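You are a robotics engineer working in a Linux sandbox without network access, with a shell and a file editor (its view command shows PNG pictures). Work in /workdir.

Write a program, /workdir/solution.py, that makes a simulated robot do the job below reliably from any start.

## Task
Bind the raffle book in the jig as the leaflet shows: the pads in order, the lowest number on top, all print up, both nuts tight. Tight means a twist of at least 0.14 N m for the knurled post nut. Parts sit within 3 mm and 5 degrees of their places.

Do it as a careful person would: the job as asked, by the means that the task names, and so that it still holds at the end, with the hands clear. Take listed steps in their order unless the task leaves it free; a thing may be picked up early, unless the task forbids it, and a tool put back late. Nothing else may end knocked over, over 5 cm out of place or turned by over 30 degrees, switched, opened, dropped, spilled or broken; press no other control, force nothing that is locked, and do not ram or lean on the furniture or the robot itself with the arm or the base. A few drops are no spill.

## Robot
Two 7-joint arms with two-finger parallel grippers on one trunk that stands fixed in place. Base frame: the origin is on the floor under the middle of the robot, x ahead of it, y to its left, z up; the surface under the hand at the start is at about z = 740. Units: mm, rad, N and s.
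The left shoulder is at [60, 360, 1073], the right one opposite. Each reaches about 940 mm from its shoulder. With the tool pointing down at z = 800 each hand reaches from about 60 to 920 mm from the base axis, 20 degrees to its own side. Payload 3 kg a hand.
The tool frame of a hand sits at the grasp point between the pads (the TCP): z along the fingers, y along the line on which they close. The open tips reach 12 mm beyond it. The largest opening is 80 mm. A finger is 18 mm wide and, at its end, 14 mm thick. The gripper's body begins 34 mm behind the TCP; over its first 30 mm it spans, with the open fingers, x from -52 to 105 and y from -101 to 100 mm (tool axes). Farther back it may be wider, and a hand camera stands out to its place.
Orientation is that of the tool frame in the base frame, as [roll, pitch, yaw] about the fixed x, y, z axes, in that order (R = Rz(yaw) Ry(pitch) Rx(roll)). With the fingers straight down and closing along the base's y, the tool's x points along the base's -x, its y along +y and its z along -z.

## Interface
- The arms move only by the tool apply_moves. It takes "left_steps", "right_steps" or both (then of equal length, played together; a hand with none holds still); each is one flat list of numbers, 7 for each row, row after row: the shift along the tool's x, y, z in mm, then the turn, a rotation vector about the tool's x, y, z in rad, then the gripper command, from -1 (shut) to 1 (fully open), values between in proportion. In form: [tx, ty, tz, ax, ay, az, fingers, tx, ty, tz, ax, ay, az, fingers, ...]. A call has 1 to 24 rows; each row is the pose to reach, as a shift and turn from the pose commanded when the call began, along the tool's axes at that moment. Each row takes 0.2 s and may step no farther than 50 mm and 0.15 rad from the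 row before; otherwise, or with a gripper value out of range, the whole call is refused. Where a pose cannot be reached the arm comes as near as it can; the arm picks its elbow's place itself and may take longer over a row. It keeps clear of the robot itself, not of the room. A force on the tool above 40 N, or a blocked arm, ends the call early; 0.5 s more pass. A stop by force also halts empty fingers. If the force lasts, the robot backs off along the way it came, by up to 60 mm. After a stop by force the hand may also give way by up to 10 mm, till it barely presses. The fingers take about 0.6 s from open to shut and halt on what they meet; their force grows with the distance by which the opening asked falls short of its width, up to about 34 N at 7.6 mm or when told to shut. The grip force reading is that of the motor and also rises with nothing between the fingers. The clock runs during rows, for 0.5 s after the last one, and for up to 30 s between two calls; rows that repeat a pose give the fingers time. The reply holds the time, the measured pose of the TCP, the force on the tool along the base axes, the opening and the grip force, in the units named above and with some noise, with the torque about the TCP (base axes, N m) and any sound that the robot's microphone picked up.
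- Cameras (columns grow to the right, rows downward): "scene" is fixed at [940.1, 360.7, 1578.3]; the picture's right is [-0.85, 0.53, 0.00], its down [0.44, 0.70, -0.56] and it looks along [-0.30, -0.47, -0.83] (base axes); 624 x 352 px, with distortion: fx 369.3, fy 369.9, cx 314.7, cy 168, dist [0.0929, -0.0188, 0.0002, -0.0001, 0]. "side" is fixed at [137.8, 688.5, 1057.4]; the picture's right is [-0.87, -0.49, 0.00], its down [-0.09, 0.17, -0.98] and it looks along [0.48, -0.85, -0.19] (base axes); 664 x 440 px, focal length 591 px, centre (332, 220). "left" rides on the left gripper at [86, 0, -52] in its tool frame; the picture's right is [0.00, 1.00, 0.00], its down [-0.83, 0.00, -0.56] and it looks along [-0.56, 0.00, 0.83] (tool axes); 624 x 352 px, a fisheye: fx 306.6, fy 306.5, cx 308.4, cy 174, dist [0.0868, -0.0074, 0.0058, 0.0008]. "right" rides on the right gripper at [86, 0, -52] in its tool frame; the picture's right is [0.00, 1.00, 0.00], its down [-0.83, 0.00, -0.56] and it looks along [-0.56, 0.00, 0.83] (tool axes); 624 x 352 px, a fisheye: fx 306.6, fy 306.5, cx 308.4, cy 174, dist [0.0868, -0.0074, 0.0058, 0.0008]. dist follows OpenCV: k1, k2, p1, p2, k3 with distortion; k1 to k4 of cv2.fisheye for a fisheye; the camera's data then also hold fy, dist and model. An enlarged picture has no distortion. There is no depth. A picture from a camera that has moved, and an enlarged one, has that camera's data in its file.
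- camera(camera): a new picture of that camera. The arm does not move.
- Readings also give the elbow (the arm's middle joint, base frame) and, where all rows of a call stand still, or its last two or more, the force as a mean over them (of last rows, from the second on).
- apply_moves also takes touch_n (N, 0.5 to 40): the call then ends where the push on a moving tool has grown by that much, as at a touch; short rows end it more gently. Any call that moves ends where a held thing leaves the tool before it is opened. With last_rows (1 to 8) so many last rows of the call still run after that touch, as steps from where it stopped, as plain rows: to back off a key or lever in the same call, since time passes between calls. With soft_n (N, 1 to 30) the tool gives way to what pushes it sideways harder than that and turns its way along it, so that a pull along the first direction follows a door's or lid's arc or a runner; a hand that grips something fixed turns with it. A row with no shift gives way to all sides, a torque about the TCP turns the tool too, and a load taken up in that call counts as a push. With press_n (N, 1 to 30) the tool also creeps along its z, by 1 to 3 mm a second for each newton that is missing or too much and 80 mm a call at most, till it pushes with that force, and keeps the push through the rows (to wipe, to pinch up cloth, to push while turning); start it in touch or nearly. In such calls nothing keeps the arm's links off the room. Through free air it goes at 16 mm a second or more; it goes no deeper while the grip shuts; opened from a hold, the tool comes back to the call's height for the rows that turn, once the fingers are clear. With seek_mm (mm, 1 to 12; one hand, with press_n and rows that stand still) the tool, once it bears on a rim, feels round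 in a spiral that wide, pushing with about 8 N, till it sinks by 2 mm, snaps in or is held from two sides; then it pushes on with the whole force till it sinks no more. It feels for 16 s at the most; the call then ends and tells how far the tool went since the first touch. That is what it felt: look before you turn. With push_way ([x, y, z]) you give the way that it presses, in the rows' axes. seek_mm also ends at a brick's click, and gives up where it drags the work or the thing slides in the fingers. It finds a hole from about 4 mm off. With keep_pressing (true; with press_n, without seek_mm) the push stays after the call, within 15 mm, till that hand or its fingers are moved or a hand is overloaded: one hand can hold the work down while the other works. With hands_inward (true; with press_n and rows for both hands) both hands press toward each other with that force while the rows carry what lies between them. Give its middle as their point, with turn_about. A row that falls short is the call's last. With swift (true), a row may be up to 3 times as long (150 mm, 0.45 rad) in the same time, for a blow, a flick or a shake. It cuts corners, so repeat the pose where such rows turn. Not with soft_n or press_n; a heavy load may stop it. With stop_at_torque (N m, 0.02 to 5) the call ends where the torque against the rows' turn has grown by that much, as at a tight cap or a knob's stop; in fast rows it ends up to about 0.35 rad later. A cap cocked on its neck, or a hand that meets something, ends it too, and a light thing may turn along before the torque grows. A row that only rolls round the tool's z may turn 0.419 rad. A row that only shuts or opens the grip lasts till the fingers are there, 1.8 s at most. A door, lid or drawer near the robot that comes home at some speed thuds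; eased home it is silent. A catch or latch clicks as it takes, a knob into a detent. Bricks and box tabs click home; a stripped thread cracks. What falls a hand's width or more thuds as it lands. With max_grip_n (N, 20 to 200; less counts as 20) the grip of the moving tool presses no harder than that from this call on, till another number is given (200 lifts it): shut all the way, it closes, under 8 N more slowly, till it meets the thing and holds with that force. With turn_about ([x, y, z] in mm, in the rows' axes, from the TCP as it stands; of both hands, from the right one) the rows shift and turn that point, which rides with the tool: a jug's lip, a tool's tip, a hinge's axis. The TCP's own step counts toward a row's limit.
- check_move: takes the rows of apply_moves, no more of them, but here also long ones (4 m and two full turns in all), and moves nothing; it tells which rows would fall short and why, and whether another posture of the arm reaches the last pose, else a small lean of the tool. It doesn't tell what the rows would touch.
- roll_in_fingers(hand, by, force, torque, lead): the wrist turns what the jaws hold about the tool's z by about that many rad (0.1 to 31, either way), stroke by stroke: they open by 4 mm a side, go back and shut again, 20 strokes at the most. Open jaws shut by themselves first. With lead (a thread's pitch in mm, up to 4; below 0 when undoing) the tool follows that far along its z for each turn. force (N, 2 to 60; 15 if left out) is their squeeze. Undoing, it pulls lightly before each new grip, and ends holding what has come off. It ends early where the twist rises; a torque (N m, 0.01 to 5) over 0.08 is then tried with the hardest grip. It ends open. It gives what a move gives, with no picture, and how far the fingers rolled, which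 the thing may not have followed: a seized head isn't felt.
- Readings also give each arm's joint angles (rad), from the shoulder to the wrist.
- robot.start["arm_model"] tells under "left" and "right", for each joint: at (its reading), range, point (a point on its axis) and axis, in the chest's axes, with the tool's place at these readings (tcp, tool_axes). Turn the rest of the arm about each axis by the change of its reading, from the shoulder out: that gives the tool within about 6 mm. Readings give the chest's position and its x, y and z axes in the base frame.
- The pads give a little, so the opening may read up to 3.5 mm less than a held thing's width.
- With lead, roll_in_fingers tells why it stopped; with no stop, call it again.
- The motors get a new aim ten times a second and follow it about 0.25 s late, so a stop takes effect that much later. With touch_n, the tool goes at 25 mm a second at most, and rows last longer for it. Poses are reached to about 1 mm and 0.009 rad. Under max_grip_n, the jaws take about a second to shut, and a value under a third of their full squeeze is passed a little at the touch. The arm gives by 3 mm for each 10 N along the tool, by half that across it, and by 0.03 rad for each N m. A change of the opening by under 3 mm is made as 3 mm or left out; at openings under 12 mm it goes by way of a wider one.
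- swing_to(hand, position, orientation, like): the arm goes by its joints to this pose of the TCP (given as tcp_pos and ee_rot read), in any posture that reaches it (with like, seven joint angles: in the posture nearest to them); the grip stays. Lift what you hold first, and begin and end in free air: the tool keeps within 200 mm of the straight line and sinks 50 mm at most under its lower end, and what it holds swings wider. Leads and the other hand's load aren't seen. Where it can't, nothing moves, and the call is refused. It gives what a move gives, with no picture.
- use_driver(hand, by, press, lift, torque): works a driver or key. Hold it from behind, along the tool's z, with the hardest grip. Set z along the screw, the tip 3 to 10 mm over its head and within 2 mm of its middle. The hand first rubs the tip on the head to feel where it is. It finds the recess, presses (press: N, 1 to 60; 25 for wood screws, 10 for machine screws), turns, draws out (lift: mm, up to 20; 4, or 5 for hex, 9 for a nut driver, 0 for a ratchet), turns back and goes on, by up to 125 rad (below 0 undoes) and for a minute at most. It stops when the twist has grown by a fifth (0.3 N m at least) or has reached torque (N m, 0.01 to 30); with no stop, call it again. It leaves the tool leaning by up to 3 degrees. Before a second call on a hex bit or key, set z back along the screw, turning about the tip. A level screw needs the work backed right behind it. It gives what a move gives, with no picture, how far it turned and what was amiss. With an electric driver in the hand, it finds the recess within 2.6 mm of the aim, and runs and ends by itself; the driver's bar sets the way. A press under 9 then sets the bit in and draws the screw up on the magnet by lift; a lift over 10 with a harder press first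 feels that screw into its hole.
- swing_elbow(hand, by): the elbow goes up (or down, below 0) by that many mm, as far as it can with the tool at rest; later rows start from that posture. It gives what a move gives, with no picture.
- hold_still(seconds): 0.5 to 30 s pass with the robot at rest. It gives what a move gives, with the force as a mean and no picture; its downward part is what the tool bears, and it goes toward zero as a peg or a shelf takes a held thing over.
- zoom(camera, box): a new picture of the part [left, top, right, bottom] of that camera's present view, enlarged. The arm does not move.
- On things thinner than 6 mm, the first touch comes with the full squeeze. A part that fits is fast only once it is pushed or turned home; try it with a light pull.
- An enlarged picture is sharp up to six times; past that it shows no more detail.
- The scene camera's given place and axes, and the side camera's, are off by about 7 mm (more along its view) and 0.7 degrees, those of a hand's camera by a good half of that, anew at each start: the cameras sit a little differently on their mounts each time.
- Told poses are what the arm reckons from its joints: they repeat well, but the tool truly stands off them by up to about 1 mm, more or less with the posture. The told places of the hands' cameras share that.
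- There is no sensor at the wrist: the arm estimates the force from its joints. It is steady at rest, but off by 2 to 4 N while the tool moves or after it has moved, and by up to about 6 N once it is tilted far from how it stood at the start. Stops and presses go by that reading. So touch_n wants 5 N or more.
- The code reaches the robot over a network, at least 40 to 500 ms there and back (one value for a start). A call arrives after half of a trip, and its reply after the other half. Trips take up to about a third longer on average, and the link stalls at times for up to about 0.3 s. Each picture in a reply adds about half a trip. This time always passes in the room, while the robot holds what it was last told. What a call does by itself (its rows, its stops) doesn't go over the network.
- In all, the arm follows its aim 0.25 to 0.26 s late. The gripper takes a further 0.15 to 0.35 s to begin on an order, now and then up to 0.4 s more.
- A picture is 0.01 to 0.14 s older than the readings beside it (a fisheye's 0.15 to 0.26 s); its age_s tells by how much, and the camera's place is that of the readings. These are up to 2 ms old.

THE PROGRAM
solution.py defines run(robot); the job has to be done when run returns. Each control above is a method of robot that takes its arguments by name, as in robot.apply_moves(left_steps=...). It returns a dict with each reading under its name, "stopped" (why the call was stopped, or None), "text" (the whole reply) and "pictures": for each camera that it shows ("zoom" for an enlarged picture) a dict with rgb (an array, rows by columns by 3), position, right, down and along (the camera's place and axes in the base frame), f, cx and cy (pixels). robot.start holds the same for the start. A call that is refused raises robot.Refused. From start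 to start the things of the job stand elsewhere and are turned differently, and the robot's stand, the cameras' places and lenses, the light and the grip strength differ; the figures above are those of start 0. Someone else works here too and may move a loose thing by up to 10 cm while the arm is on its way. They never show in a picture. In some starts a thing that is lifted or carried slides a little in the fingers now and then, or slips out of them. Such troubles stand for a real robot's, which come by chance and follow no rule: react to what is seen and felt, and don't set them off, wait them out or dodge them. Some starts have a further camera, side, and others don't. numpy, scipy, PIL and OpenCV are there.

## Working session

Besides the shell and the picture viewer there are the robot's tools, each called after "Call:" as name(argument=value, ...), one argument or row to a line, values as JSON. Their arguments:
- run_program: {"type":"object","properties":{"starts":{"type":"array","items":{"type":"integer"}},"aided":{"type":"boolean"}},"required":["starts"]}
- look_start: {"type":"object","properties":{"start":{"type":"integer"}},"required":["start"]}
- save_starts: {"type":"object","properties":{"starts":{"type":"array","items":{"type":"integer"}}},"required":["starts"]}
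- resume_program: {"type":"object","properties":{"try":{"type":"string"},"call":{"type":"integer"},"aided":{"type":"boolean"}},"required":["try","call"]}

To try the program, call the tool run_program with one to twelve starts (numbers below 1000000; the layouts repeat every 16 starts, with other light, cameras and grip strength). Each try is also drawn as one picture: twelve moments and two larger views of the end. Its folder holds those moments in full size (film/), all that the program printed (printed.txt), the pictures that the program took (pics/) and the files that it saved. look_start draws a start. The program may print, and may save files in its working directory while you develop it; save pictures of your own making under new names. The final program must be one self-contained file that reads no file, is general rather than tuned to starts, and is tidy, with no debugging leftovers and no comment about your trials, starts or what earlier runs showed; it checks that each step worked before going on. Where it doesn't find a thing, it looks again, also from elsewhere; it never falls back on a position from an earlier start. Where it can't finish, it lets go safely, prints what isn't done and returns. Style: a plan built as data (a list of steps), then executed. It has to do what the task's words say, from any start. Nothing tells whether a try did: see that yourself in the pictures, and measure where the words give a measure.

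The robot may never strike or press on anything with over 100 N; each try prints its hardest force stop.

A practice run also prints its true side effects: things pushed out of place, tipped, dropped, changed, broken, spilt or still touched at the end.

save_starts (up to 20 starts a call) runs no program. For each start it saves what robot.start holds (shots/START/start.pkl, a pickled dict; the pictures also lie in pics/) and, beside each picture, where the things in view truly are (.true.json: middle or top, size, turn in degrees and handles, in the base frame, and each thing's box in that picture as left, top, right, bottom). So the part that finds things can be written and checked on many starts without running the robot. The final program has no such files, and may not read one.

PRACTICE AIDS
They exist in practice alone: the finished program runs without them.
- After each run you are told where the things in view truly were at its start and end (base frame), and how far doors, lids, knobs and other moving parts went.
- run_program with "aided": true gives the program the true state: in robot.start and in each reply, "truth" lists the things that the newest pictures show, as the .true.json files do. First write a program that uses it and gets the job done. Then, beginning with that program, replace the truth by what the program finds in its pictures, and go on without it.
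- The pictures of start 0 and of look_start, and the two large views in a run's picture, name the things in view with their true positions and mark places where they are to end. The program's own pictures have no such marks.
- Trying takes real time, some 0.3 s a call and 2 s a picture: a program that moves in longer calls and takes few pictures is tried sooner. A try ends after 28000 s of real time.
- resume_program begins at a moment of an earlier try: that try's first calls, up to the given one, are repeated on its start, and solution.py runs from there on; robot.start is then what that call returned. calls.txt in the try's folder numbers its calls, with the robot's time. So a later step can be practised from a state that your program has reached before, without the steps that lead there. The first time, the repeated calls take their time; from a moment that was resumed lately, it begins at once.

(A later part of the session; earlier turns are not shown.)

View /workdir/v/m1.png

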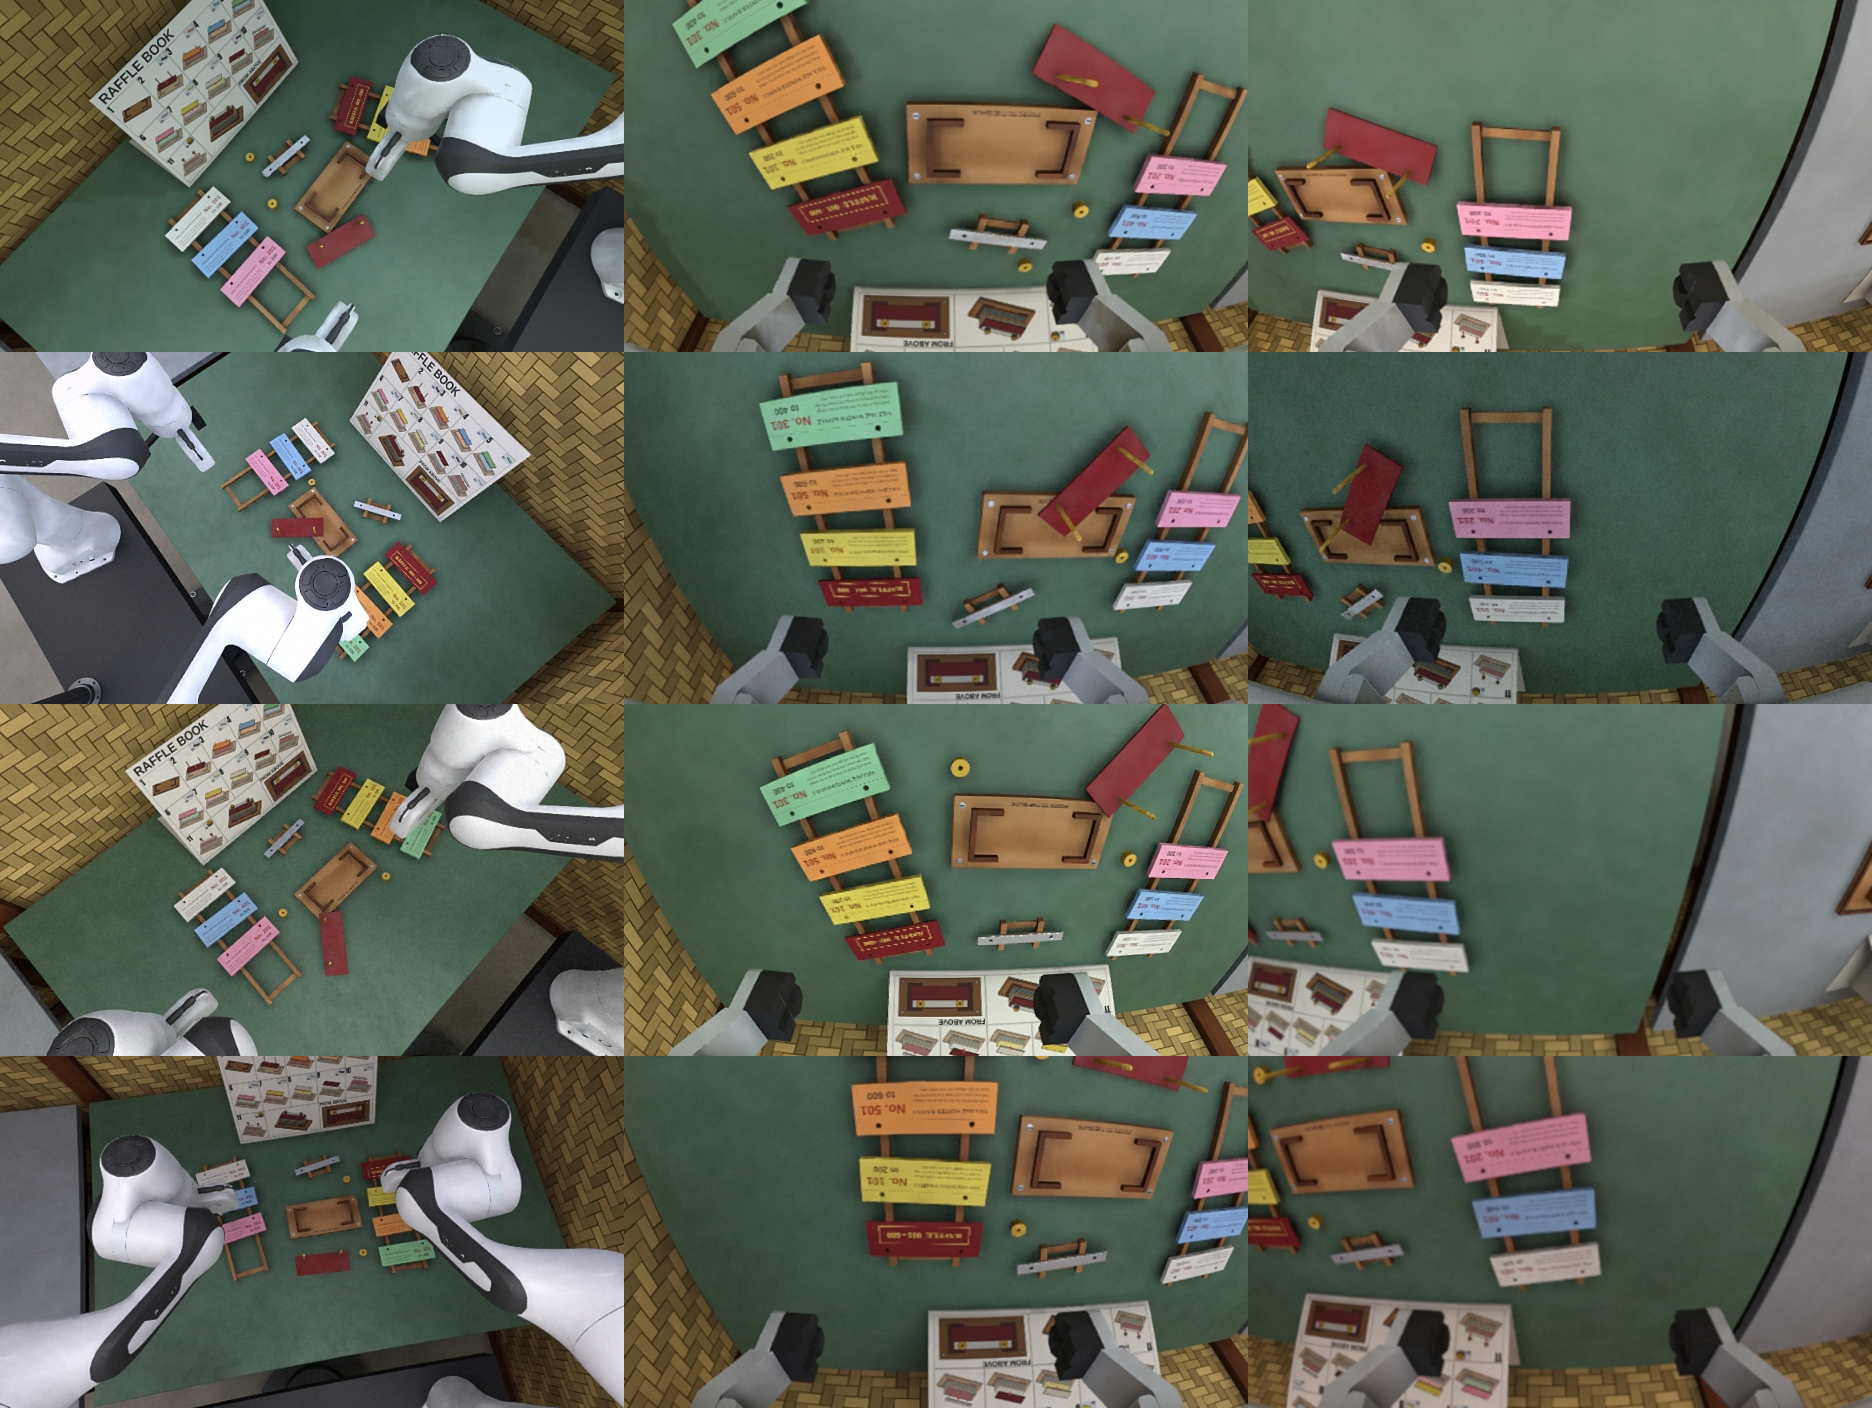

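View /workdir/v/m2.png

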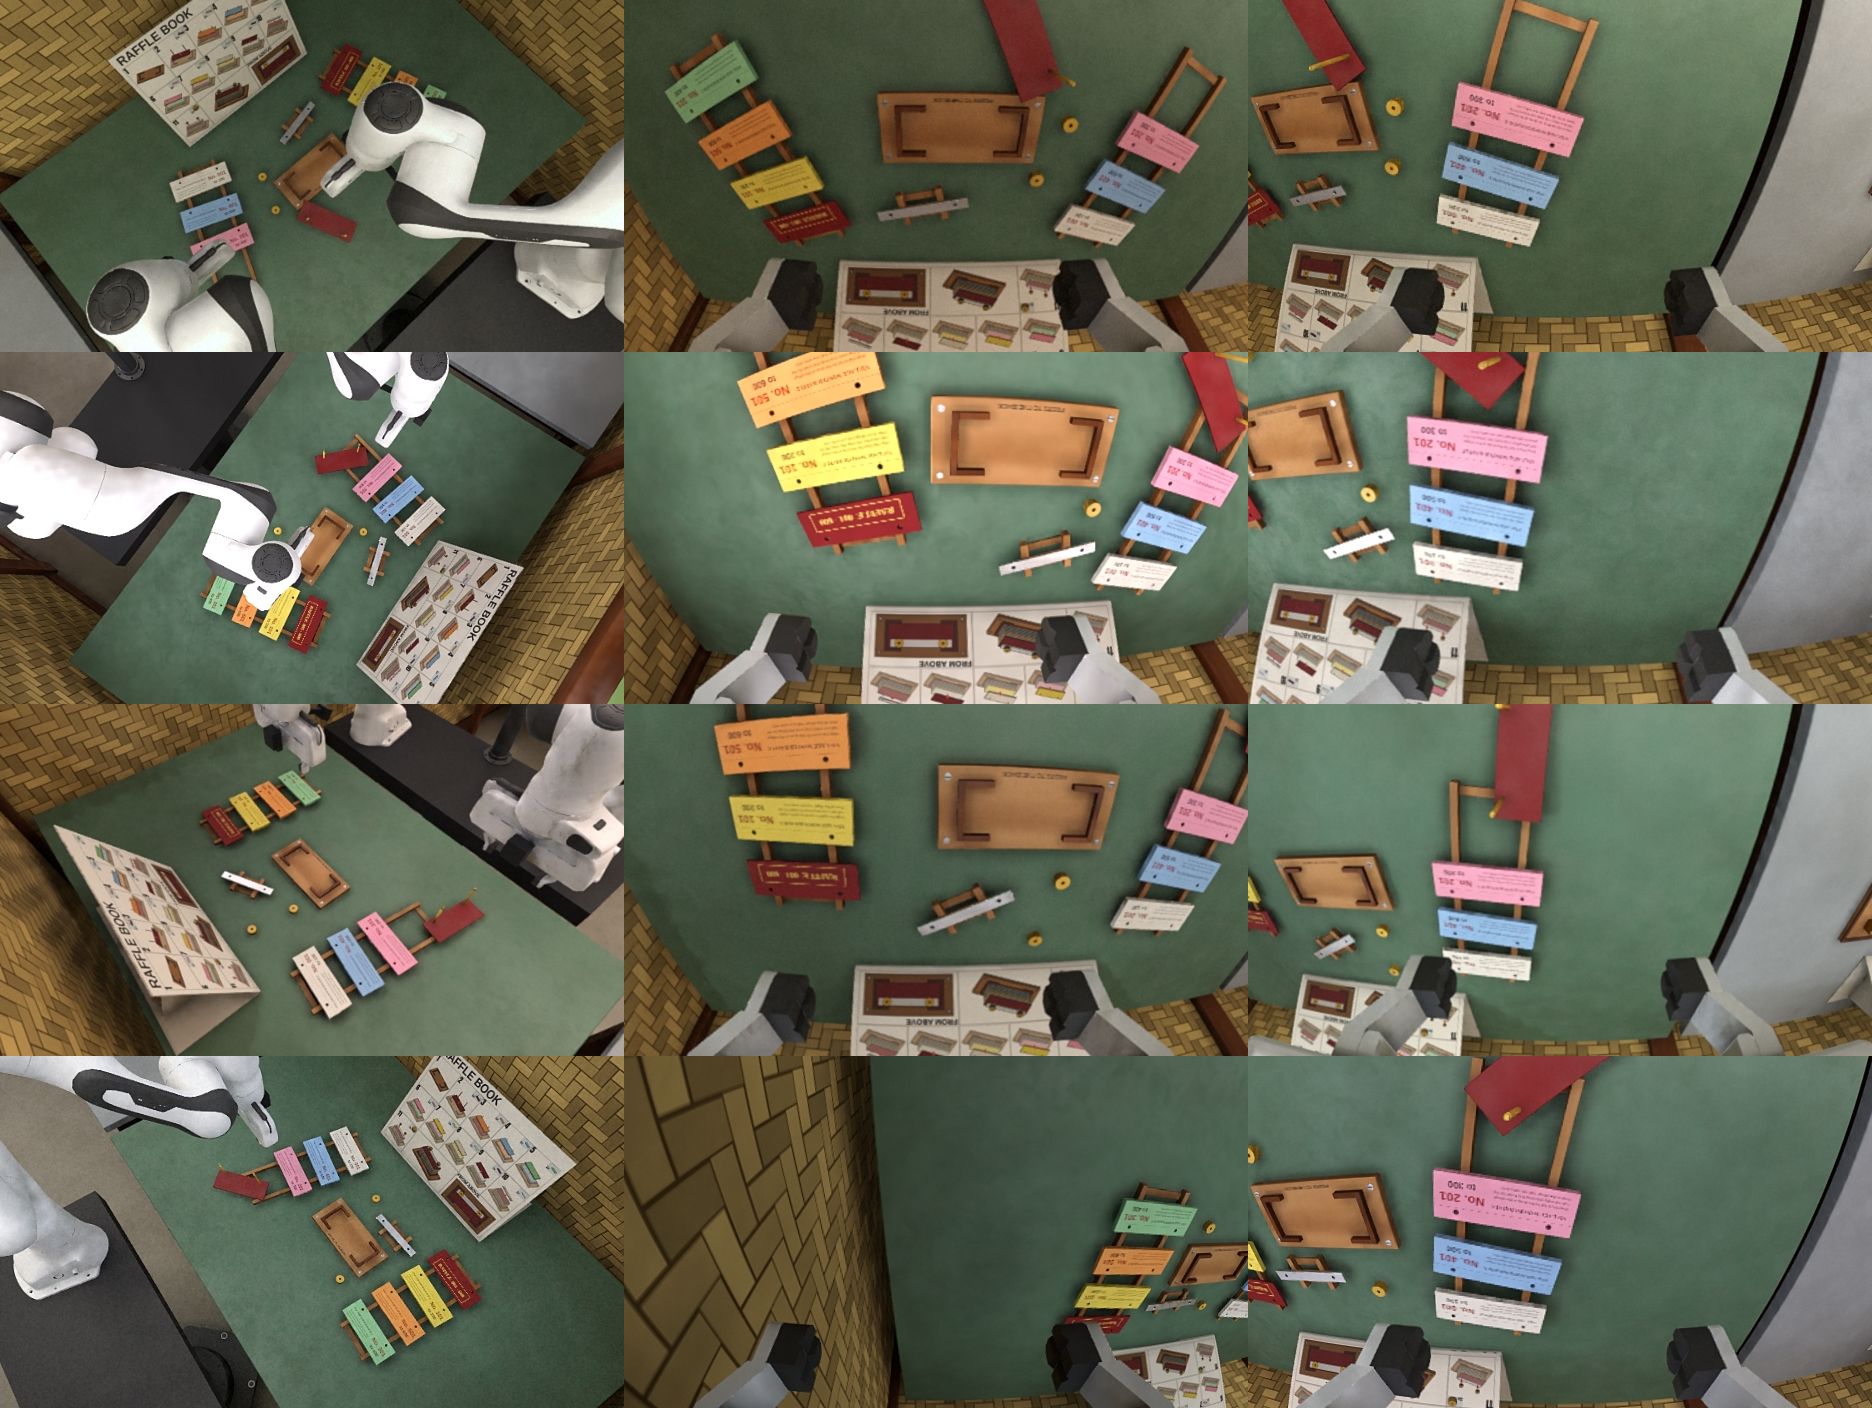

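View /workdir/v/m3.png

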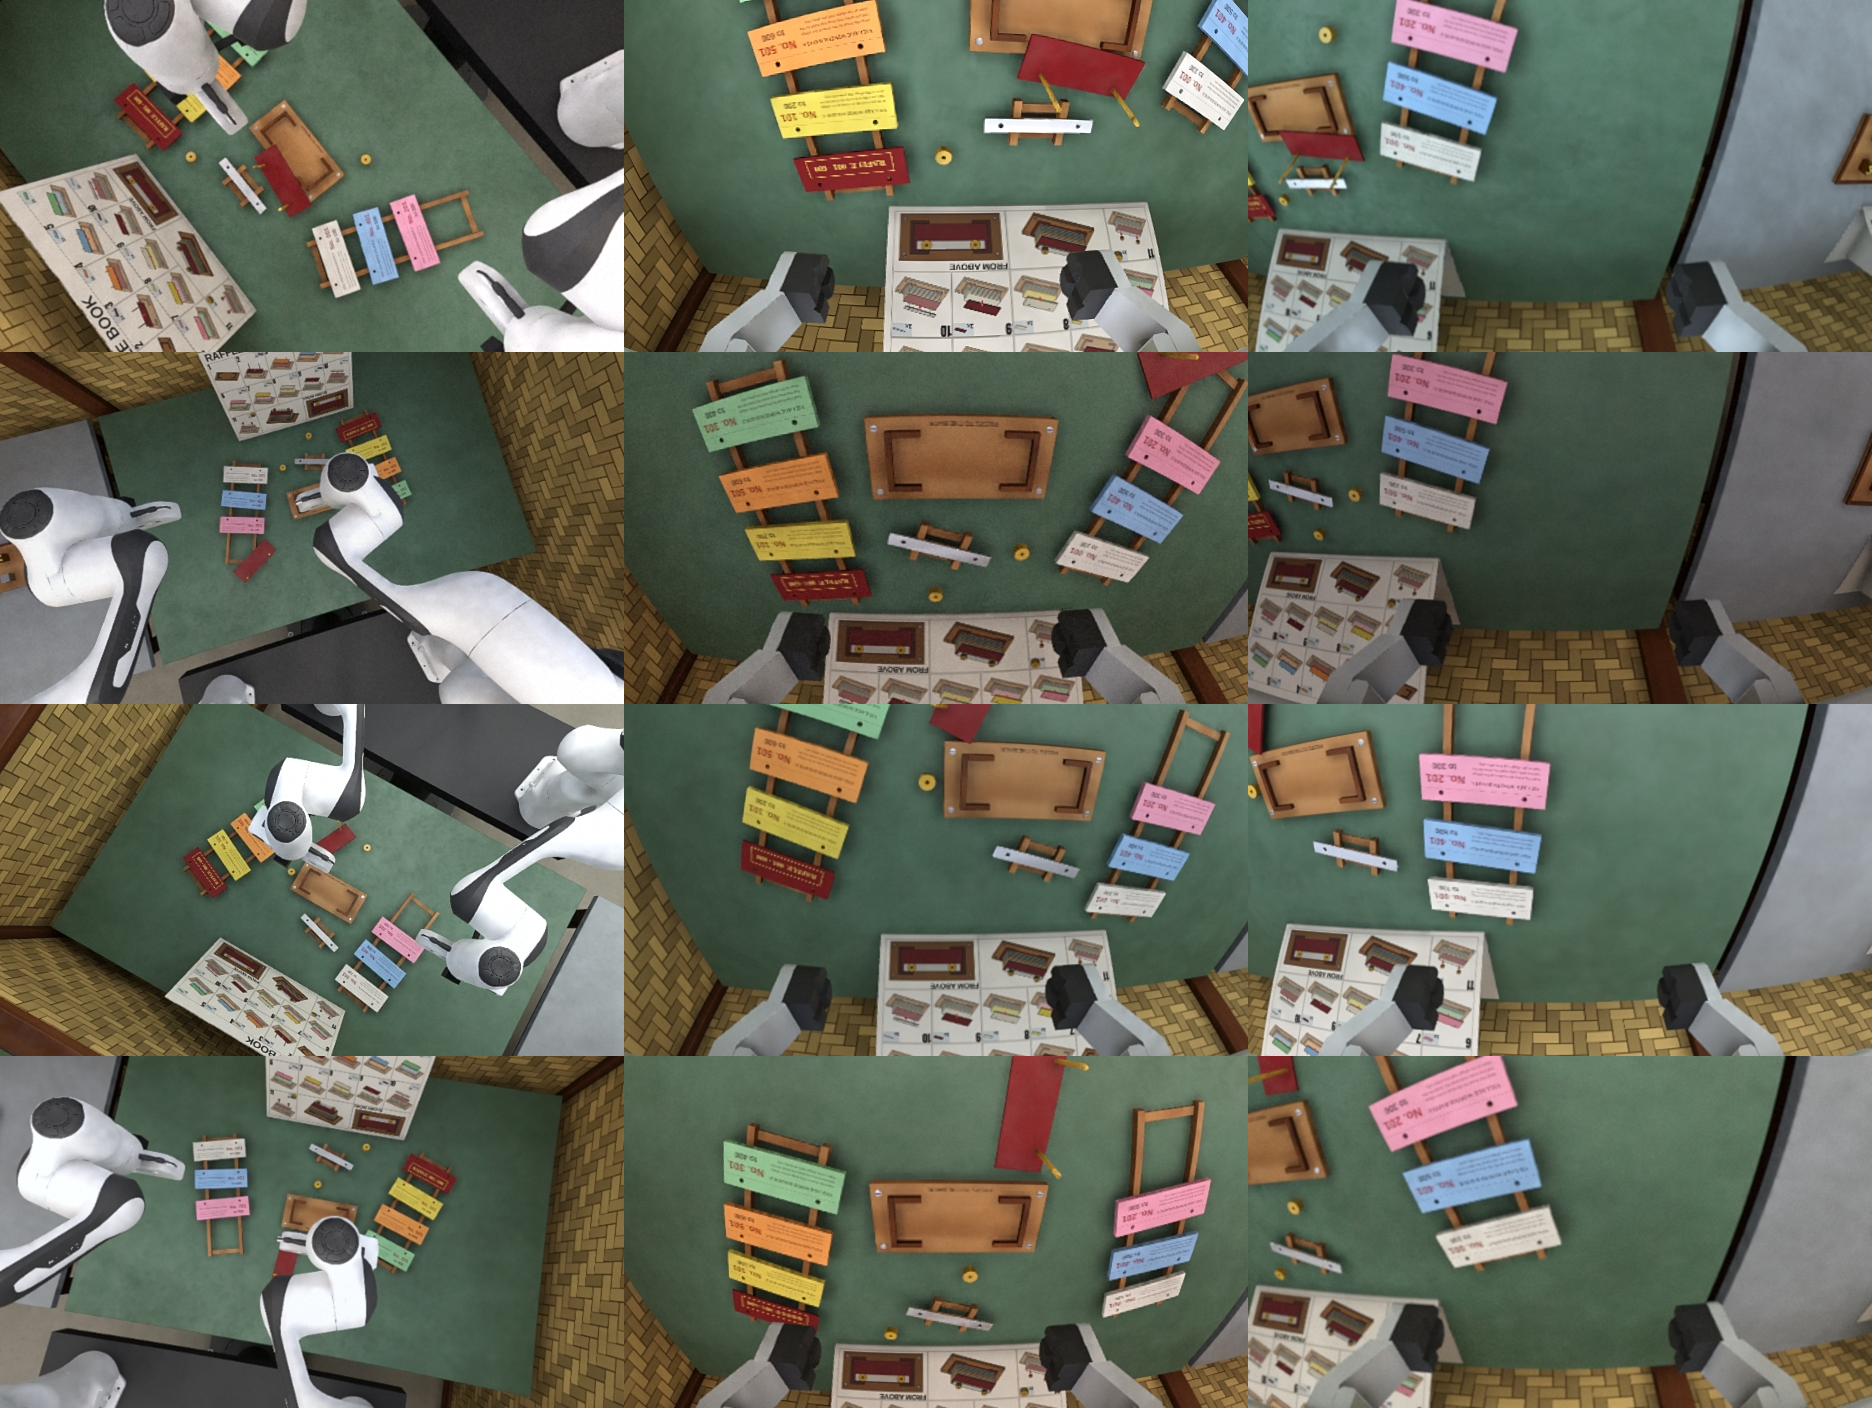

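```bash
cd /workdir; python3 -c "
import json,glob
for s in range(16):
    T={}
    for f in glob.glob(f'shots/{s}/pics/*.true.json'):
        for t in json.load(open(f))['things']:
            T[(t['name'],tuple(t['centre']))]=t
    print('--',s)
    for k in sorted(T):
        t=T[k]; print('  ',t['name'][:22].ljust(22),t['centre'],t['size'],t['yaw'],t['tilt'],t['foot_top_z'],[x for x in t if x not in ('name','centre','size','yaw','tilt','foot_top_z','box')])
"
```

```text
-- 0
   back board with posts  [462.0, -140.0, 777.0] [152.0, 56.0, 74.0] 177.0 0 [740.0, 814.0] []
   blue ticket pad        [719.0, 139.0, 756.0] [150.0, 55.0, 8.0] -113.0 0 [752.0, 760.0] []
   clamp strip            [786.0, -100.0, 754.0] [140.0, 18.0, 5.0] -88.0 0 [752.0, 757.0] []
   green ticket pad       [434.0, -402.0, 756.0] [150.0, 55.0, 8.0] -78.0 0 [752.0, 760.0] []
   knurled post nut       [692.0, -114.0, 746.0] [21.0, 21.0, 12.0] 129.0 0 [740.0, 752.0] []
   knurled post nut       [717.0, -21.0, 746.0] [21.0, 21.0, 12.0] 77.0 0 [740.0, 752.0] []
   lettered cover board   [690.0, -353.0, 754.0] [152.0, 56.0, 4.0] -79.0 0 [752.0, 756.0] []
   orange ticket pad      [520.0, -386.0, 756.0] [150.0, 55.0, 8.0] -78.0 0 [752.0, 760.0] []
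   pad rest               [562.0, -378.0, 746.0] [100.0, 360.0, 12.0] -79.0 0 [740.0, 752.0] []
   pad rest               [678.0, 155.0, 746.0] [100.0, 360.0, 12.0] -111.0 0 [740.0, 752.0] []
   pink ticket pad        [638.0, 170.0, 756.0] [150.0, 55.0, 8.0] -109.0 0 [752.0, 760.0] []
   strip rest             [786.0, -100.0, 746.0] [70.0, 60.0, 12.0] -88.0 0 [740.0, 752.0] []
   white ticket pad       [801.0, 108.0, 756.0] [150.0, 55.0, 8.0] -110.0 0 [752.0, 760.0] []
   yellow ticket pad      [605.0, -370.0, 756.0] [150.0, 55.0, 8.0] -81.0 0 [752.0, 760.0] []
-- 1
   back board with posts  [456.0, 78.0, 785.0] [152.0, 56.0, 74.0] 33.0 8 [740.0, 831.0] []
   blue ticket pad        [695.0, 154.0, 756.0] [150.0, 55.0, 8.0] -93.0 0 [752.0, 760.0] []
   clamp strip            [743.0, -149.0, 754.0] [140.0, 18.0, 5.0] -80.0 0 [752.0, 757.0] []
   green ticket pad       [514.0, -417.0, 756.0] [150.0, 55.0, 8.0] -82.0 0 [752.0, 760.0] []
   knurled post nut       [488.0, -126.0, 746.0] [21.0, 21.0, 12.0] -44.0 0 [740.0, 752.0] []
   knurled post nut       [730.0, -45.0, 746.0] [21.0, 21.0, 12.0] -29.0 0 [740.0, 752.0] []
   leaflet                [974.0, -120.0, 873.0] [420.0, 193.0, 265.0] -90.0 0 [740.0, 1005.0] []
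   lettered cover board   [773.0, -385.0, 754.0] [152.0, 56.0, 4.0] -83.0 0 [752.0, 756.0] []
   orange ticket pad      [600.0, -406.0, 756.0] [150.0, 55.0, 8.0] -81.0 0 [752.0, 760.0] []
   pad rest               [643.0, -401.0, 746.0] [100.0, 360.0, 12.0] -83.0 0 [740.0, 752.0] []
   pad rest               [651.0, 155.0, 746.0] [100.0, 360.0, 12.0] -91.0 0 [740.0, 752.0] []
   pink ticket pad        [608.0, 156.0, 756.0] [150.0, 55.0, 8.0] -90.0 0 [752.0, 760.0] []
   strip rest             [743.0, -149.0, 746.0] [70.0, 60.0, 12.0] -80.0 0 [740.0, 752.0] []
   white ticket pad       [782.0, 152.0, 756.0] [150.0, 55.0, 8.0] -90.0 0 [752.0, 760.0] []
   yellow ticket pad      [687.0, -395.0, 756.0] [150.0, 55.0, 8.0] -85.0 0 [752.0, 760.0] []
-- 2
   back board with posts  [377.0, 231.0, 784.0] [152.0, 56.0, 74.0] 156.0 8 [740.0, 829.0] []
   blue ticket pad        [602.0, 147.0, 756.0] [150.0, 55.0, 8.0] -92.0 0 [752.0, 760.0] []
   clamp strip            [773.0, -111.0, 754.0] [140.0, 18.0, 5.0] -103.0 0 [752.0, 757.0] []
   green ticket pad       [449.0, -383.0, 756.0] [150.0, 55.0, 8.0] -82.0 0 [752.0, 760.0] []
   knurled post nut       [502.0, -146.0, 746.0] [21.0, 21.0, 12.0] 20.0 0 [740.0, 752.0] []
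   knurled post nut       [706.0, 16.0, 746.0] [21.0, 21.0, 12.0] 12.0 0 [740.0, 752.0] []
   leaflet                [974.0, -120.0, 873.0] [420.0, 193.0, 265.0] -90.0 0 [740.0, 1005.0] []
   lettered cover board   [708.0, -350.0, 754.0] [152.0, 56.0, 4.0] -83.0 0 [752.0, 756.0] []
   orange ticket pad      [535.0, -372.0, 756.0] [150.0, 55.0, 8.0] -81.0 0 [752.0, 760.0] []
   pad rest               [558.0, 147.0, 746.0] [100.0, 360.0, 12.0] -90.0 0 [740.0, 752.0] []
   pad rest               [578.0, -366.0, 746.0] [100.0, 360.0, 12.0] -83.0 0 [740.0, 752.0] []
   pink ticket pad        [515.0, 146.0, 756.0] [150.0, 55.0, 8.0] -88.0 0 [752.0, 760.0] []
   strip rest             [773.0, -111.0, 746.0] [70.0, 60.0, 12.0] -103.0 0 [740.0, 752.0] []
   white ticket pad       [689.0, 147.0, 756.0] [150.0, 55.0, 8.0] -89.0 0 [752.0, 760.0] []
   yellow ticket pad      [621.0, -361.0, 756.0] [150.0, 55.0, 8.0] -85.0 0 [752.0, 760.0] []
-- 3
   back board with posts  [402.0, 122.0, 783.0] [152.0, 56.0, 74.0] 53.0 5 [740.0, 827.0] []
   blue ticket pad        [666.0, 170.0, 756.0] [150.0, 55.0, 8.0] -84.0 0 [752.0, 760.0] []
   clamp strip            [727.0, -26.0, 754.0] [140.0, 18.0, 5.0] -100.0 0 [752.0, 757.0] []
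   green ticket pad       [535.0, -379.0, 756.0] [150.0, 55.0, 8.0] -84.0 0 [752.0, 760.0] []
   knurled post nut       [512.0, -37.0, 746.0] [21.0, 21.0, 12.0] -11.0 0 [740.0, 752.0] []
   knurled post nut       [819.0, -174.0, 746.0] [21.0, 21.0, 12.0] 123.0 0 [740.0, 752.0] []
   lettered cover board   [795.0, -356.0, 754.0] [152.0, 56.0, 4.0] -85.0 0 [752.0, 756.0] []
   orange ticket pad      [621.0, -371.0, 756.0] [150.0, 55.0, 8.0] -83.0 0 [752.0, 760.0] []
   pad rest               [622.0, 164.0, 746.0] [100.0, 360.0, 12.0] -82.0 0 [740.0, 752.0] []
   pad rest               [664.0, -368.0, 746.0] [100.0, 360.0, 12.0] -85.0 0 [740.0, 752.0] []
   pink ticket pad        [580.0, 158.0, 756.0] [150.0, 55.0, 8.0] -80.0 0 [752.0, 760.0] []
   strip rest             [727.0, -26.0, 746.0] [70.0, 60.0, 12.0] -100.0 0 [740.0, 752.0] []
   white ticket pad       [752.0, 183.0, 756.0] [150.0, 55.0, 8.0] -81.0 0 [752.0, 760.0] []
   yellow ticket pad      [708.0, -364.0, 756.0] [150.0, 55.0, 8.0] -87.0 0 [752.0, 760.0] []
-- 4
   back board with posts  [567.0, -17.0, 782.0] [152.0, 56.0, 74.0] -114.0 13 [740.0, 825.0] []
   blue ticket pad        [776.0, 140.0, 756.0] [150.0, 55.0, 8.0] -97.0 0 [752.0, 760.0] []
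   clamp strip            [797.0, -105.0, 754.0] [140.0, 18.0, 5.0] -100.0 0 [752.0, 757.0] []
   green ticket pad       [498.0, -392.0, 756.0] [150.0, 55.0, 8.0] -71.0 0 [752.0, 760.0] []
   knurled post nut       [751.0, 6.0, 746.0] [21.0, 21.0, 12.0] -24.0 0 [740.0, 752.0] []
   knurled post nut       [865.0, -52.0, 746.0] [21.0, 21.0, 12.0] -105.0 0 [740.0, 752.0] []
   lettered cover board   [746.0, -310.0, 754.0] [152.0, 56.0, 4.0] -72.0 0 [752.0, 756.0] []
   orange ticket pad      [581.0, -365.0, 756.0] [150.0, 55.0, 8.0] -70.0 0 [752.0, 760.0] []
   pad rest               [622.0, -351.0, 746.0] [100.0, 360.0, 12.0] -72.0 0 [740.0, 752.0] []
   pad rest               [732.0, 144.0, 746.0] [100.0, 360.0, 12.0] -95.0 0 [740.0, 752.0] []
   pink ticket pad        [689.0, 148.0, 756.0] [150.0, 55.0, 8.0] -94.0 0 [752.0, 760.0] []
   strip rest             [797.0, -105.0, 746.0] [70.0, 60.0, 12.0] -100.0 0 [740.0, 752.0] []
   white ticket pad       [862.0, 133.0, 756.0] [150.0, 55.0, 8.0] -94.0 0 [752.0, 760.0] []
   yellow ticket pad      [663.0, -337.0, 756.0] [150.0, 55.0, 8.0] -74.0 0 [752.0, 760.0] []
-- 5
   back board with posts  [537.0, 13.0, 789.0] [152.0, 56.0, 74.0] 143.0 0 [752.0, 826.0] []
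   blue ticket pad        [655.0, 205.0, 756.0] [150.0, 55.0, 8.0] -94.0 0 [752.0, 760.0] []
   clamp strip            [755.0, -92.0, 754.0] [140.0, 18.0, 5.0] -56.0 0 [752.0, 757.0] []
   green ticket pad       [459.0, -294.0, 756.0] [150.0, 55.0, 8.0] -86.0 0 [752.0, 760.0] []
   knurled post nut       [657.0, 100.0, 746.0] [21.0, 21.0, 12.0] 67.0 0 [740.0, 752.0] []
   lettered cover board   [720.0, -278.0, 754.0] [152.0, 56.0, 4.0] -87.0 0 [752.0, 756.0] []
   orange ticket pad      [546.0, -288.0, 756.0] [150.0, 55.0, 8.0] -85.0 0 [752.0, 760.0] []
   pad rest               [589.0, -286.0, 746.0] [100.0, 360.0, 12.0] -87.0 0 [740.0, 752.0] []
   pad rest               [611.0, 207.0, 746.0] [100.0, 360.0, 12.0] -92.0 0 [740.0, 752.0] []
   pink ticket pad        [568.0, 208.0, 756.0] [150.0, 55.0, 8.0] -90.0 0 [752.0, 760.0] []
   strip rest             [755.0, -92.0, 746.0] [70.0, 60.0, 12.0] -56.0 0 [740.0, 752.0] []
   white ticket pad       [742.0, 203.0, 756.0] [150.0, 55.0, 8.0] -91.0 0 [752.0, 760.0] []
   yellow ticket pad      [633.0, -283.0, 756.0] [150.0, 55.0, 8.0] -89.0 0 [752.0, 760.0] []
-- 6
   back board with posts  [545.0, -47.0, 784.0] [152.0, 56.0, 74.0] -39.0 5 [740.0, 828.0] []
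   blue ticket pad        [773.0, 97.0, 756.0] [150.0, 55.0, 8.0] -95.0 0 [752.0, 760.0] []
   clamp strip            [834.0, -156.0, 754.0] [140.0, 18.0, 5.0] -87.0 0 [752.0, 757.0] []
   green ticket pad       [590.0, -428.0, 756.0] [150.0, 55.0, 8.0] -73.0 0 [752.0, 760.0] []
   knurled post nut       [572.0, -269.0, 746.0] [21.0, 21.0, 12.0] -3.0 0 [740.0, 752.0] []
   knurled post nut       [688.0, -13.0, 746.0] [21.0, 21.0, 12.0] -68.0 0 [740.0, 752.0] []
   lettered cover board   [842.0, -358.0, 754.0] [152.0, 56.0, 4.0] -74.0 0 [752.0, 756.0] []
   orange ticket pad      [674.0, -405.0, 756.0] [150.0, 55.0, 8.0] -73.0 0 [752.0, 760.0] []
   pad rest               [716.0, -393.0, 746.0] [100.0, 360.0, 12.0] -74.0 0 [740.0, 752.0] []
   pad rest               [729.0, 99.0, 746.0] [100.0, 360.0, 12.0] -93.0 0 [740.0, 752.0] []
   pink ticket pad        [686.0, 101.0, 756.0] [150.0, 55.0, 8.0] -91.0 0 [752.0, 760.0] []
   strip rest             [834.0, -156.0, 746.0] [70.0, 60.0, 12.0] -87.0 0 [740.0, 752.0] []
   white ticket pad       [860.0, 93.0, 756.0] [150.0, 55.0, 8.0] -92.0 0 [752.0, 760.0] []
   yellow ticket pad      [758.0, -381.0, 756.0] [150.0, 55.0, 8.0] -76.0 0 [752.0, 760.0] []
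-- 7
   back board with posts  [472.0, -93.0, 777.0] [152.0, 56.0, 74.0] -94.0 0 [740.0, 814.0] []
   blue ticket pad        [693.0, 140.0, 756.0] [150.0, 55.0, 8.0] -84.0 0 [752.0, 760.0] []
   clamp strip            [763.0, -129.0, 754.0] [140.0, 18.0, 5.0] -80.0 0 [752.0, 757.0] []
   green ticket pad       [460.0, -330.0, 756.0] [150.0, 55.0, 8.0] -90.0 0 [752.0, 760.0] []
   knurled post nut       [482.0, -211.0, 746.0] [21.0, 21.0, 12.0] 176.0 0 [740.0, 752.0] []
   knurled post nut       [707.0, -207.0, 746.0] [21.0, 21.0, 12.0] 25.0 0 [740.0, 752.0] []
   lettered cover board   [721.0, -334.0, 754.0] [152.0, 56.0, 4.0] -91.0 0 [752.0, 756.0] []
   orange ticket pad      [547.0, -331.0, 756.0] [150.0, 55.0, 8.0] -89.0 0 [752.0, 760.0] []
   pad rest               [590.0, -332.0, 746.0] [100.0, 360.0, 12.0] -91.0 0 [740.0, 752.0] []
   pad rest               [649.0, 134.0, 746.0] [100.0, 360.0, 12.0] -82.0 0 [740.0, 752.0] []
   pink ticket pad        [607.0, 128.0, 756.0] [150.0, 55.0, 8.0] -80.0 0 [752.0, 760.0] []
   strip rest             [763.0, -129.0, 746.0] [70.0, 60.0, 12.0] -80.0 0 [740.0, 752.0] []
   white ticket pad       [779.0, 152.0, 756.0] [150.0, 55.0, 8.0] -81.0 0 [752.0, 760.0] []
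   yellow ticket pad      [634.0, -333.0, 756.0] [150.0, 55.0, 8.0] -93.0 0 [752.0, 760.0] []
-- 8
   back board with posts  [480.0, -4.0, 783.0] [152.0, 56.0, 74.0] 25.0 5 [740.0, 827.0] []
   blue ticket pad        [697.0, 205.0, 756.0] [150.0, 55.0, 8.0] -112.0 0 [752.0, 760.0] []
   clamp strip            [736.0, -122.0, 754.0] [140.0, 18.0, 5.0] -78.0 0 [752.0, 757.0] []
   green ticket pad       [527.0, -406.0, 756.0] [150.0, 55.0, 8.0] -69.0 0 [752.0, 760.0] []
   knurled post nut       [594.0, 77.0, 746.0] [21.0, 21.0, 12.0] -7.0 0 [740.0, 752.0] []
   knurled post nut       [685.0, 46.0, 746.0] [21.0, 21.0, 12.0] -22.0 0 [740.0, 752.0] []
   lettered cover board   [772.0, -318.0, 754.0] [152.0, 56.0, 4.0] -70.0 0 [752.0, 756.0] []
   orange ticket pad      [609.0, -377.0, 756.0] [150.0, 55.0, 8.0] -69.0 0 [752.0, 760.0] []
   pad rest               [649.0, -363.0, 746.0] [100.0, 360.0, 12.0] -70.0 0 [740.0, 752.0] []
   pad rest               [655.0, 220.0, 746.0] [100.0, 360.0, 12.0] -110.0 0 [740.0, 752.0] []
   pink ticket pad        [615.0, 234.0, 756.0] [150.0, 55.0, 8.0] -108.0 0 [752.0, 760.0] []
   strip rest             [736.0, -122.0, 746.0] [70.0, 60.0, 12.0] -78.0 0 [740.0, 752.0] []
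   white ticket pad       [779.0, 175.0, 756.0] [150.0, 55.0, 8.0] -109.0 0 [752.0, 760.0] []
   yellow ticket pad      [691.0, -348.0, 756.0] [150.0, 55.0, 8.0] -72.0 0 [752.0, 760.0] []
-- 9
   back board with posts  [518.0, 124.0, 789.0] [152.0, 56.0, 74.0] 45.0 0 [752.0, 826.0] []
   blue ticket pad        [717.0, 121.0, 756.0] [150.0, 55.0, 8.0] -104.0 0 [752.0, 760.0] []
   clamp strip            [766.0, -62.0, 754.0] [140.0, 18.0, 5.0] -73.0 0 [752.0, 757.0] []
   green ticket pad       [449.0, -367.0, 756.0] [150.0, 55.0, 8.0] -78.0 0 [752.0, 760.0] []
   knurled post nut       [484.0, -152.0, 746.0] [21.0, 21.0, 12.0] -130.0 0 [740.0, 752.0] []
   knurled post nut       [688.0, -14.0, 746.0] [21.0, 21.0, 12.0] 124.0 0 [740.0, 752.0] []
   leaflet                [974.0, -120.0, 873.0] [420.0, 193.0, 265.0] -90.0 0 [740.0, 1005.0] []
   lettered cover board   [705.0, -316.0, 754.0] [152.0, 56.0, 4.0] -79.0 0 [752.0, 756.0] []
   orange ticket pad      [534.0, -350.0, 756.0] [150.0, 55.0, 8.0] -77.0 0 [752.0, 760.0] []
   pad rest               [577.0, -342.0, 746.0] [100.0, 360.0, 12.0] -79.0 0 [740.0, 752.0] []
   pad rest               [674.0, 130.0, 746.0] [100.0, 360.0, 12.0] -102.0 0 [740.0, 752.0] []
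   pink ticket pad        [632.0, 139.0, 756.0] [150.0, 55.0, 8.0] -101.0 0 [752.0, 760.0] []
   strip rest             [766.0, -62.0, 746.0] [70.0, 60.0, 12.0] -73.0 0 [740.0, 752.0] []
   white ticket pad       [802.0, 103.0, 756.0] [150.0, 55.0, 8.0] -101.0 0 [752.0, 760.0] []
   yellow ticket pad      [620.0, -333.0, 756.0] [150.0, 55.0, 8.0] -81.0 0 [752.0, 760.0] []
-- 10
   back board with posts  [424.0, 307.0, 785.0] [152.0, 56.0, 74.0] 174.0 6 [740.0, 829.0] []
   blue ticket pad        [683.0, 238.0, 756.0] [150.0, 55.0, 8.0] -100.0 0 [752.0, 760.0] []
   clamp strip            [754.0, -88.0, 754.0] [140.0, 18.0, 5.0] -63.0 0 [752.0, 757.0] []
   green ticket pad       [436.0, -284.0, 756.0] [150.0, 55.0, 8.0] -93.0 0 [752.0, 760.0] []
   knurled post nut       [706.0, 44.0, 746.0] [21.0, 21.0, 12.0] 87.0 0 [740.0, 752.0] []
   knurled post nut       [816.0, 27.0, 746.0] [21.0, 21.0, 12.0] -50.0 0 [740.0, 752.0] []
   lettered cover board   [696.0, -302.0, 754.0] [152.0, 56.0, 4.0] -94.0 0 [752.0, 756.0] []
   orange ticket pad      [523.0, -290.0, 756.0] [150.0, 55.0, 8.0] -92.0 0 [752.0, 760.0] []
   pad rest               [566.0, -293.0, 746.0] [100.0, 360.0, 12.0] -94.0 0 [740.0, 752.0] []
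   pad rest               [640.0, 244.0, 746.0] [100.0, 360.0, 12.0] -98.0 0 [740.0, 752.0] []
   pink ticket pad        [597.0, 250.0, 756.0] [150.0, 55.0, 8.0] -97.0 0 [752.0, 760.0] []
   strip rest             [754.0, -88.0, 746.0] [70.0, 60.0, 12.0] -63.0 0 [740.0, 752.0] []
   white ticket pad       [769.0, 226.0, 756.0] [150.0, 55.0, 8.0] -97.0 0 [752.0, 760.0] []
   yellow ticket pad      [610.0, -296.0, 756.0] [150.0, 55.0, 8.0] -96.0 0 [752.0, 760.0] []
-- 11
   back board with posts  [493.0, 277.0, 787.0] [152.0, 56.0, 74.0] -53.0 8 [740.0, 833.0] []
   blue ticket pad        [724.0, 208.0, 756.0] [150.0, 55.0, 8.0] -104.0 0 [752.0, 760.0] []
   clamp strip            [756.0, -89.0, 754.0] [140.0, 18.0, 5.0] -88.0 0 [752.0, 757.0] []
   green ticket pad       [542.0, -245.0, 756.0] [150.0, 55.0, 8.0] -94.0 0 [752.0, 760.0] []
   knurled post nut       [564.0, -100.0, 746.0] [21.0, 21.0, 12.0] 174.0 0 [740.0, 752.0] []
   knurled post nut       [782.0, 26.0, 746.0] [21.0, 21.0, 12.0] -137.0 0 [740.0, 752.0] []
   lettered cover board   [802.0, -267.0, 754.0] [152.0, 56.0, 4.0] -95.0 0 [752.0, 756.0] []
   orange ticket pad      [629.0, -252.0, 756.0] [150.0, 55.0, 8.0] -93.0 0 [752.0, 760.0] []
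   pad rest               [681.0, 218.0, 746.0] [100.0, 360.0, 12.0] -102.0 0 [740.0, 752.0] []
   pink ticket pad        [639.0, 227.0, 756.0] [150.0, 55.0, 8.0] -101.0 0 [752.0, 760.0] []
   white ticket pad       [809.0, 189.0, 756.0] [150.0, 55.0, 8.0] -101.0 0 [752.0, 760.0] []
   yellow ticket pad      [715.0, -259.0, 756.0] [150.0, 55.0, 8.0] -97.0 0 [752.0, 760.0] []
-- 12
   back board with posts  [676.0, 62.0, 785.0] [152.0, 56.0, 74.0] -98.0 14 [740.0, 830.0] []
   blue ticket pad        [599.0, 290.0, 756.0] [150.0, 55.0, 8.0] -112.0 0 [752.0, 760.0] []
   clamp strip            [741.0, 17.0, 754.0] [140.0, 18.0, 5.0] -89.0 0 [752.0, 757.0] []
   green ticket pad       [548.0, -252.0, 756.0] [150.0, 55.0, 8.0] -83.0 0 [752.0, 760.0] []
   knurled post nut       [499.0, 137.0, 746.0] [21.0, 21.0, 12.0] -79.0 0 [740.0, 752.0] []
   knurled post nut       [789.0, -101.0, 746.0] [21.0, 21.0, 12.0] -70.0 0 [740.0, 752.0] []
   leaflet                [974.0, 30.0, 873.0] [420.0, 193.0, 265.0] -90.0 0 [740.0, 1005.0] []
   lettered cover board   [807.0, -225.0, 754.0] [152.0, 56.0, 4.0] -84.0 0 [752.0, 756.0] []
   orange ticket pad      [634.0, -243.0, 756.0] [150.0, 55.0, 8.0] -83.0 0 [752.0, 760.0] []
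   pad rest               [558.0, 305.0, 746.0] [100.0, 360.0, 12.0] -110.0 0 [740.0, 752.0] []
   pad rest               [677.0, -238.0, 746.0] [100.0, 360.0, 12.0] -84.0 0 [740.0, 752.0] []
   pink ticket pad        [518.0, 320.0, 756.0] [150.0, 55.0, 8.0] -109.0 0 [752.0, 760.0] []
   strip rest             [741.0, 17.0, 746.0] [70.0, 60.0, 12.0] -89.0 0 [740.0, 752.0] []
   white ticket pad       [681.0, 259.0, 756.0] [150.0, 55.0, 8.0] -109.0 0 [752.0, 760.0] []
   yellow ticket pad      [721.0, -234.0, 756.0] [150.0, 55.0, 8.0] -86.0 0 [752.0, 760.0] []
-- 13
   back board with posts  [457.0, 145.0, 788.0] [152.0, 56.0, 74.0] 121.0 10 [740.0, 837.0] []
   blue ticket pad        [670.0, 129.0, 756.0] [150.0, 55.0, 8.0] -112.0 0 [752.0, 760.0] []
   clamp strip            [730.0, -144.0, 754.0] [140.0, 18.0, 5.0] -108.0 0 [752.0, 757.0] []
   green ticket pad       [541.0, -351.0, 756.0] [150.0, 55.0, 8.0] -83.0 0 [752.0, 760.0] []
   knurled post nut       [743.0, -30.0, 746.0] [21.0, 21.0, 12.0] -114.0 0 [740.0, 752.0] []
   knurled post nut       [825.0, -150.0, 746.0] [21.0, 21.0, 12.0] -31.0 0 [740.0, 752.0] []
   lettered cover board   [801.0, -326.0, 754.0] [152.0, 56.0, 4.0] -84.0 0 [752.0, 756.0] []
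   orange ticket pad      [628.0, -343.0, 756.0] [150.0, 55.0, 8.0] -83.0 0 [752.0, 760.0] []
   pad rest               [629.0, 144.0, 746.0] [100.0, 360.0, 12.0] -110.0 0 [740.0, 752.0] []
   pad rest               [670.0, -339.0, 746.0] [100.0, 360.0, 12.0] -84.0 0 [740.0, 752.0] []
   pink ticket pad        [589.0, 159.0, 756.0] [150.0, 55.0, 8.0] -108.0 0 [752.0, 760.0] []
   strip rest             [730.0, -144.0, 746.0] [70.0, 60.0, 12.0] -108.0 0 [740.0, 752.0] []
   white ticket pad       [752.0, 100.0, 756.0] [150.0, 55.0, 8.0] -109.0 0 [752.0, 760.0] []
   yellow ticket pad      [714.0, -334.0, 756.0] [150.0, 55.0, 8.0] -86.0 0 [752.0, 760.0] []
-- 14
   back board with posts  [473.0, -144.0, 783.0] [152.0, 56.0, 74.0] 155.0 14 [740.0, 825.0] []
   blue ticket pad        [712.0, 161.0, 756.0] [150.0, 55.0, 8.0] -101.0 0 [752.0, 760.0] []
   clamp strip            [722.0, -35.0, 754.0] [140.0, 18.0, 5.0] -106.0 0 [752.0, 757.0] []
   green ticket pad       [496.0, -312.0, 756.0] [150.0, 55.0, 8.0] -112.0 0 [752.0, 760.0] []
   knurled post nut       [432.0, -35.0, 746.0] [21.0, 21.0, 12.0] -76.0 0 [740.0, 752.0] []
   knurled post nut       [606.0, -196.0, 746.0] [21.0, 21.0, 12.0] -121.0 0 [740.0, 752.0] []
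   lettered cover board   [735.0, -416.0, 754.0] [152.0, 56.0, 4.0] -113.0 0 [752.0, 756.0] []
   orange ticket pad      [576.0, -347.0, 756.0] [150.0, 55.0, 8.0] -112.0 0 [752.0, 760.0] []
   pad rest               [615.0, -364.0, 746.0] [100.0, 360.0, 12.0] -113.0 0 [740.0, 752.0] []
   pad rest               [668.0, 167.0, 746.0] [100.0, 360.0, 12.0] -99.0 0 [740.0, 752.0] []
   pink ticket pad        [626.0, 174.0, 756.0] [150.0, 55.0, 8.0] -97.0 0 [752.0, 760.0] []
   strip rest             [722.0, -35.0, 746.0] [70.0, 60.0, 12.0] -106.0 0 [740.0, 752.0] []
   white ticket pad       [798.0, 148.0, 756.0] [150.0, 55.0, 8.0] -98.0 0 [752.0, 760.0] []
   yellow ticket pad      [656.0, -381.0, 756.0] [150.0, 55.0, 8.0] -115.0 0 [752.0, 760.0] []
-- 15
   back board with posts  [465.0, -98.0, 777.0] [152.0, 56.0, 74.0] -4.0 0 [740.0, 814.0] []
   blue ticket pad        [662.0, 132.0, 756.0] [150.0, 55.0, 8.0] -77.0 0 [752.0, 760.0] []
   clamp strip            [786.0, -173.0, 754.0] [140.0, 18.0, 5.0] -108.0 0 [752.0, 757.0] []
   green ticket pad       [541.0, -379.0, 756.0] [150.0, 55.0, 8.0] -109.0 0 [752.0, 760.0] []
   knurled post nut       [698.0, -149.0, 746.0] [21.0, 21.0, 12.0] -73.0 0 [740.0, 752.0] []
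   knurled post nut       [835.0, -272.0, 746.0] [21.0, 21.0, 12.0] 105.0 0 [740.0, 752.0] []
   lettered cover board   [786.0, -467.0, 754.0] [152.0, 56.0, 4.0] -110.0 0 [752.0, 756.0] []
   orange ticket pad      [623.0, -408.0, 756.0] [150.0, 55.0, 8.0] -108.0 0 [752.0, 760.0] []
   pad rest               [619.0, 121.0, 746.0] [100.0, 360.0, 12.0] -75.0 0 [740.0, 752.0] []
   pad rest               [663.0, -423.0, 746.0] [100.0, 360.0, 12.0] -110.0 0 [740.0, 752.0] []
   pink ticket pad        [578.0, 110.0, 756.0] [150.0, 55.0, 8.0] -74.0 0 [752.0, 760.0] []
   strip rest             [786.0, -173.0, 746.0] [70.0, 60.0, 12.0] -108.0 0 [740.0, 752.0] []
   white ticket pad       [746.0, 154.0, 756.0] [150.0, 55.0, 8.0] -74.0 0 [752.0, 760.0] []
   yellow ticket pad      [705.0, -438.0, 756.0] [150.0, 55.0, 8.0] -112.0 0 [752.0, 760.0] []
```

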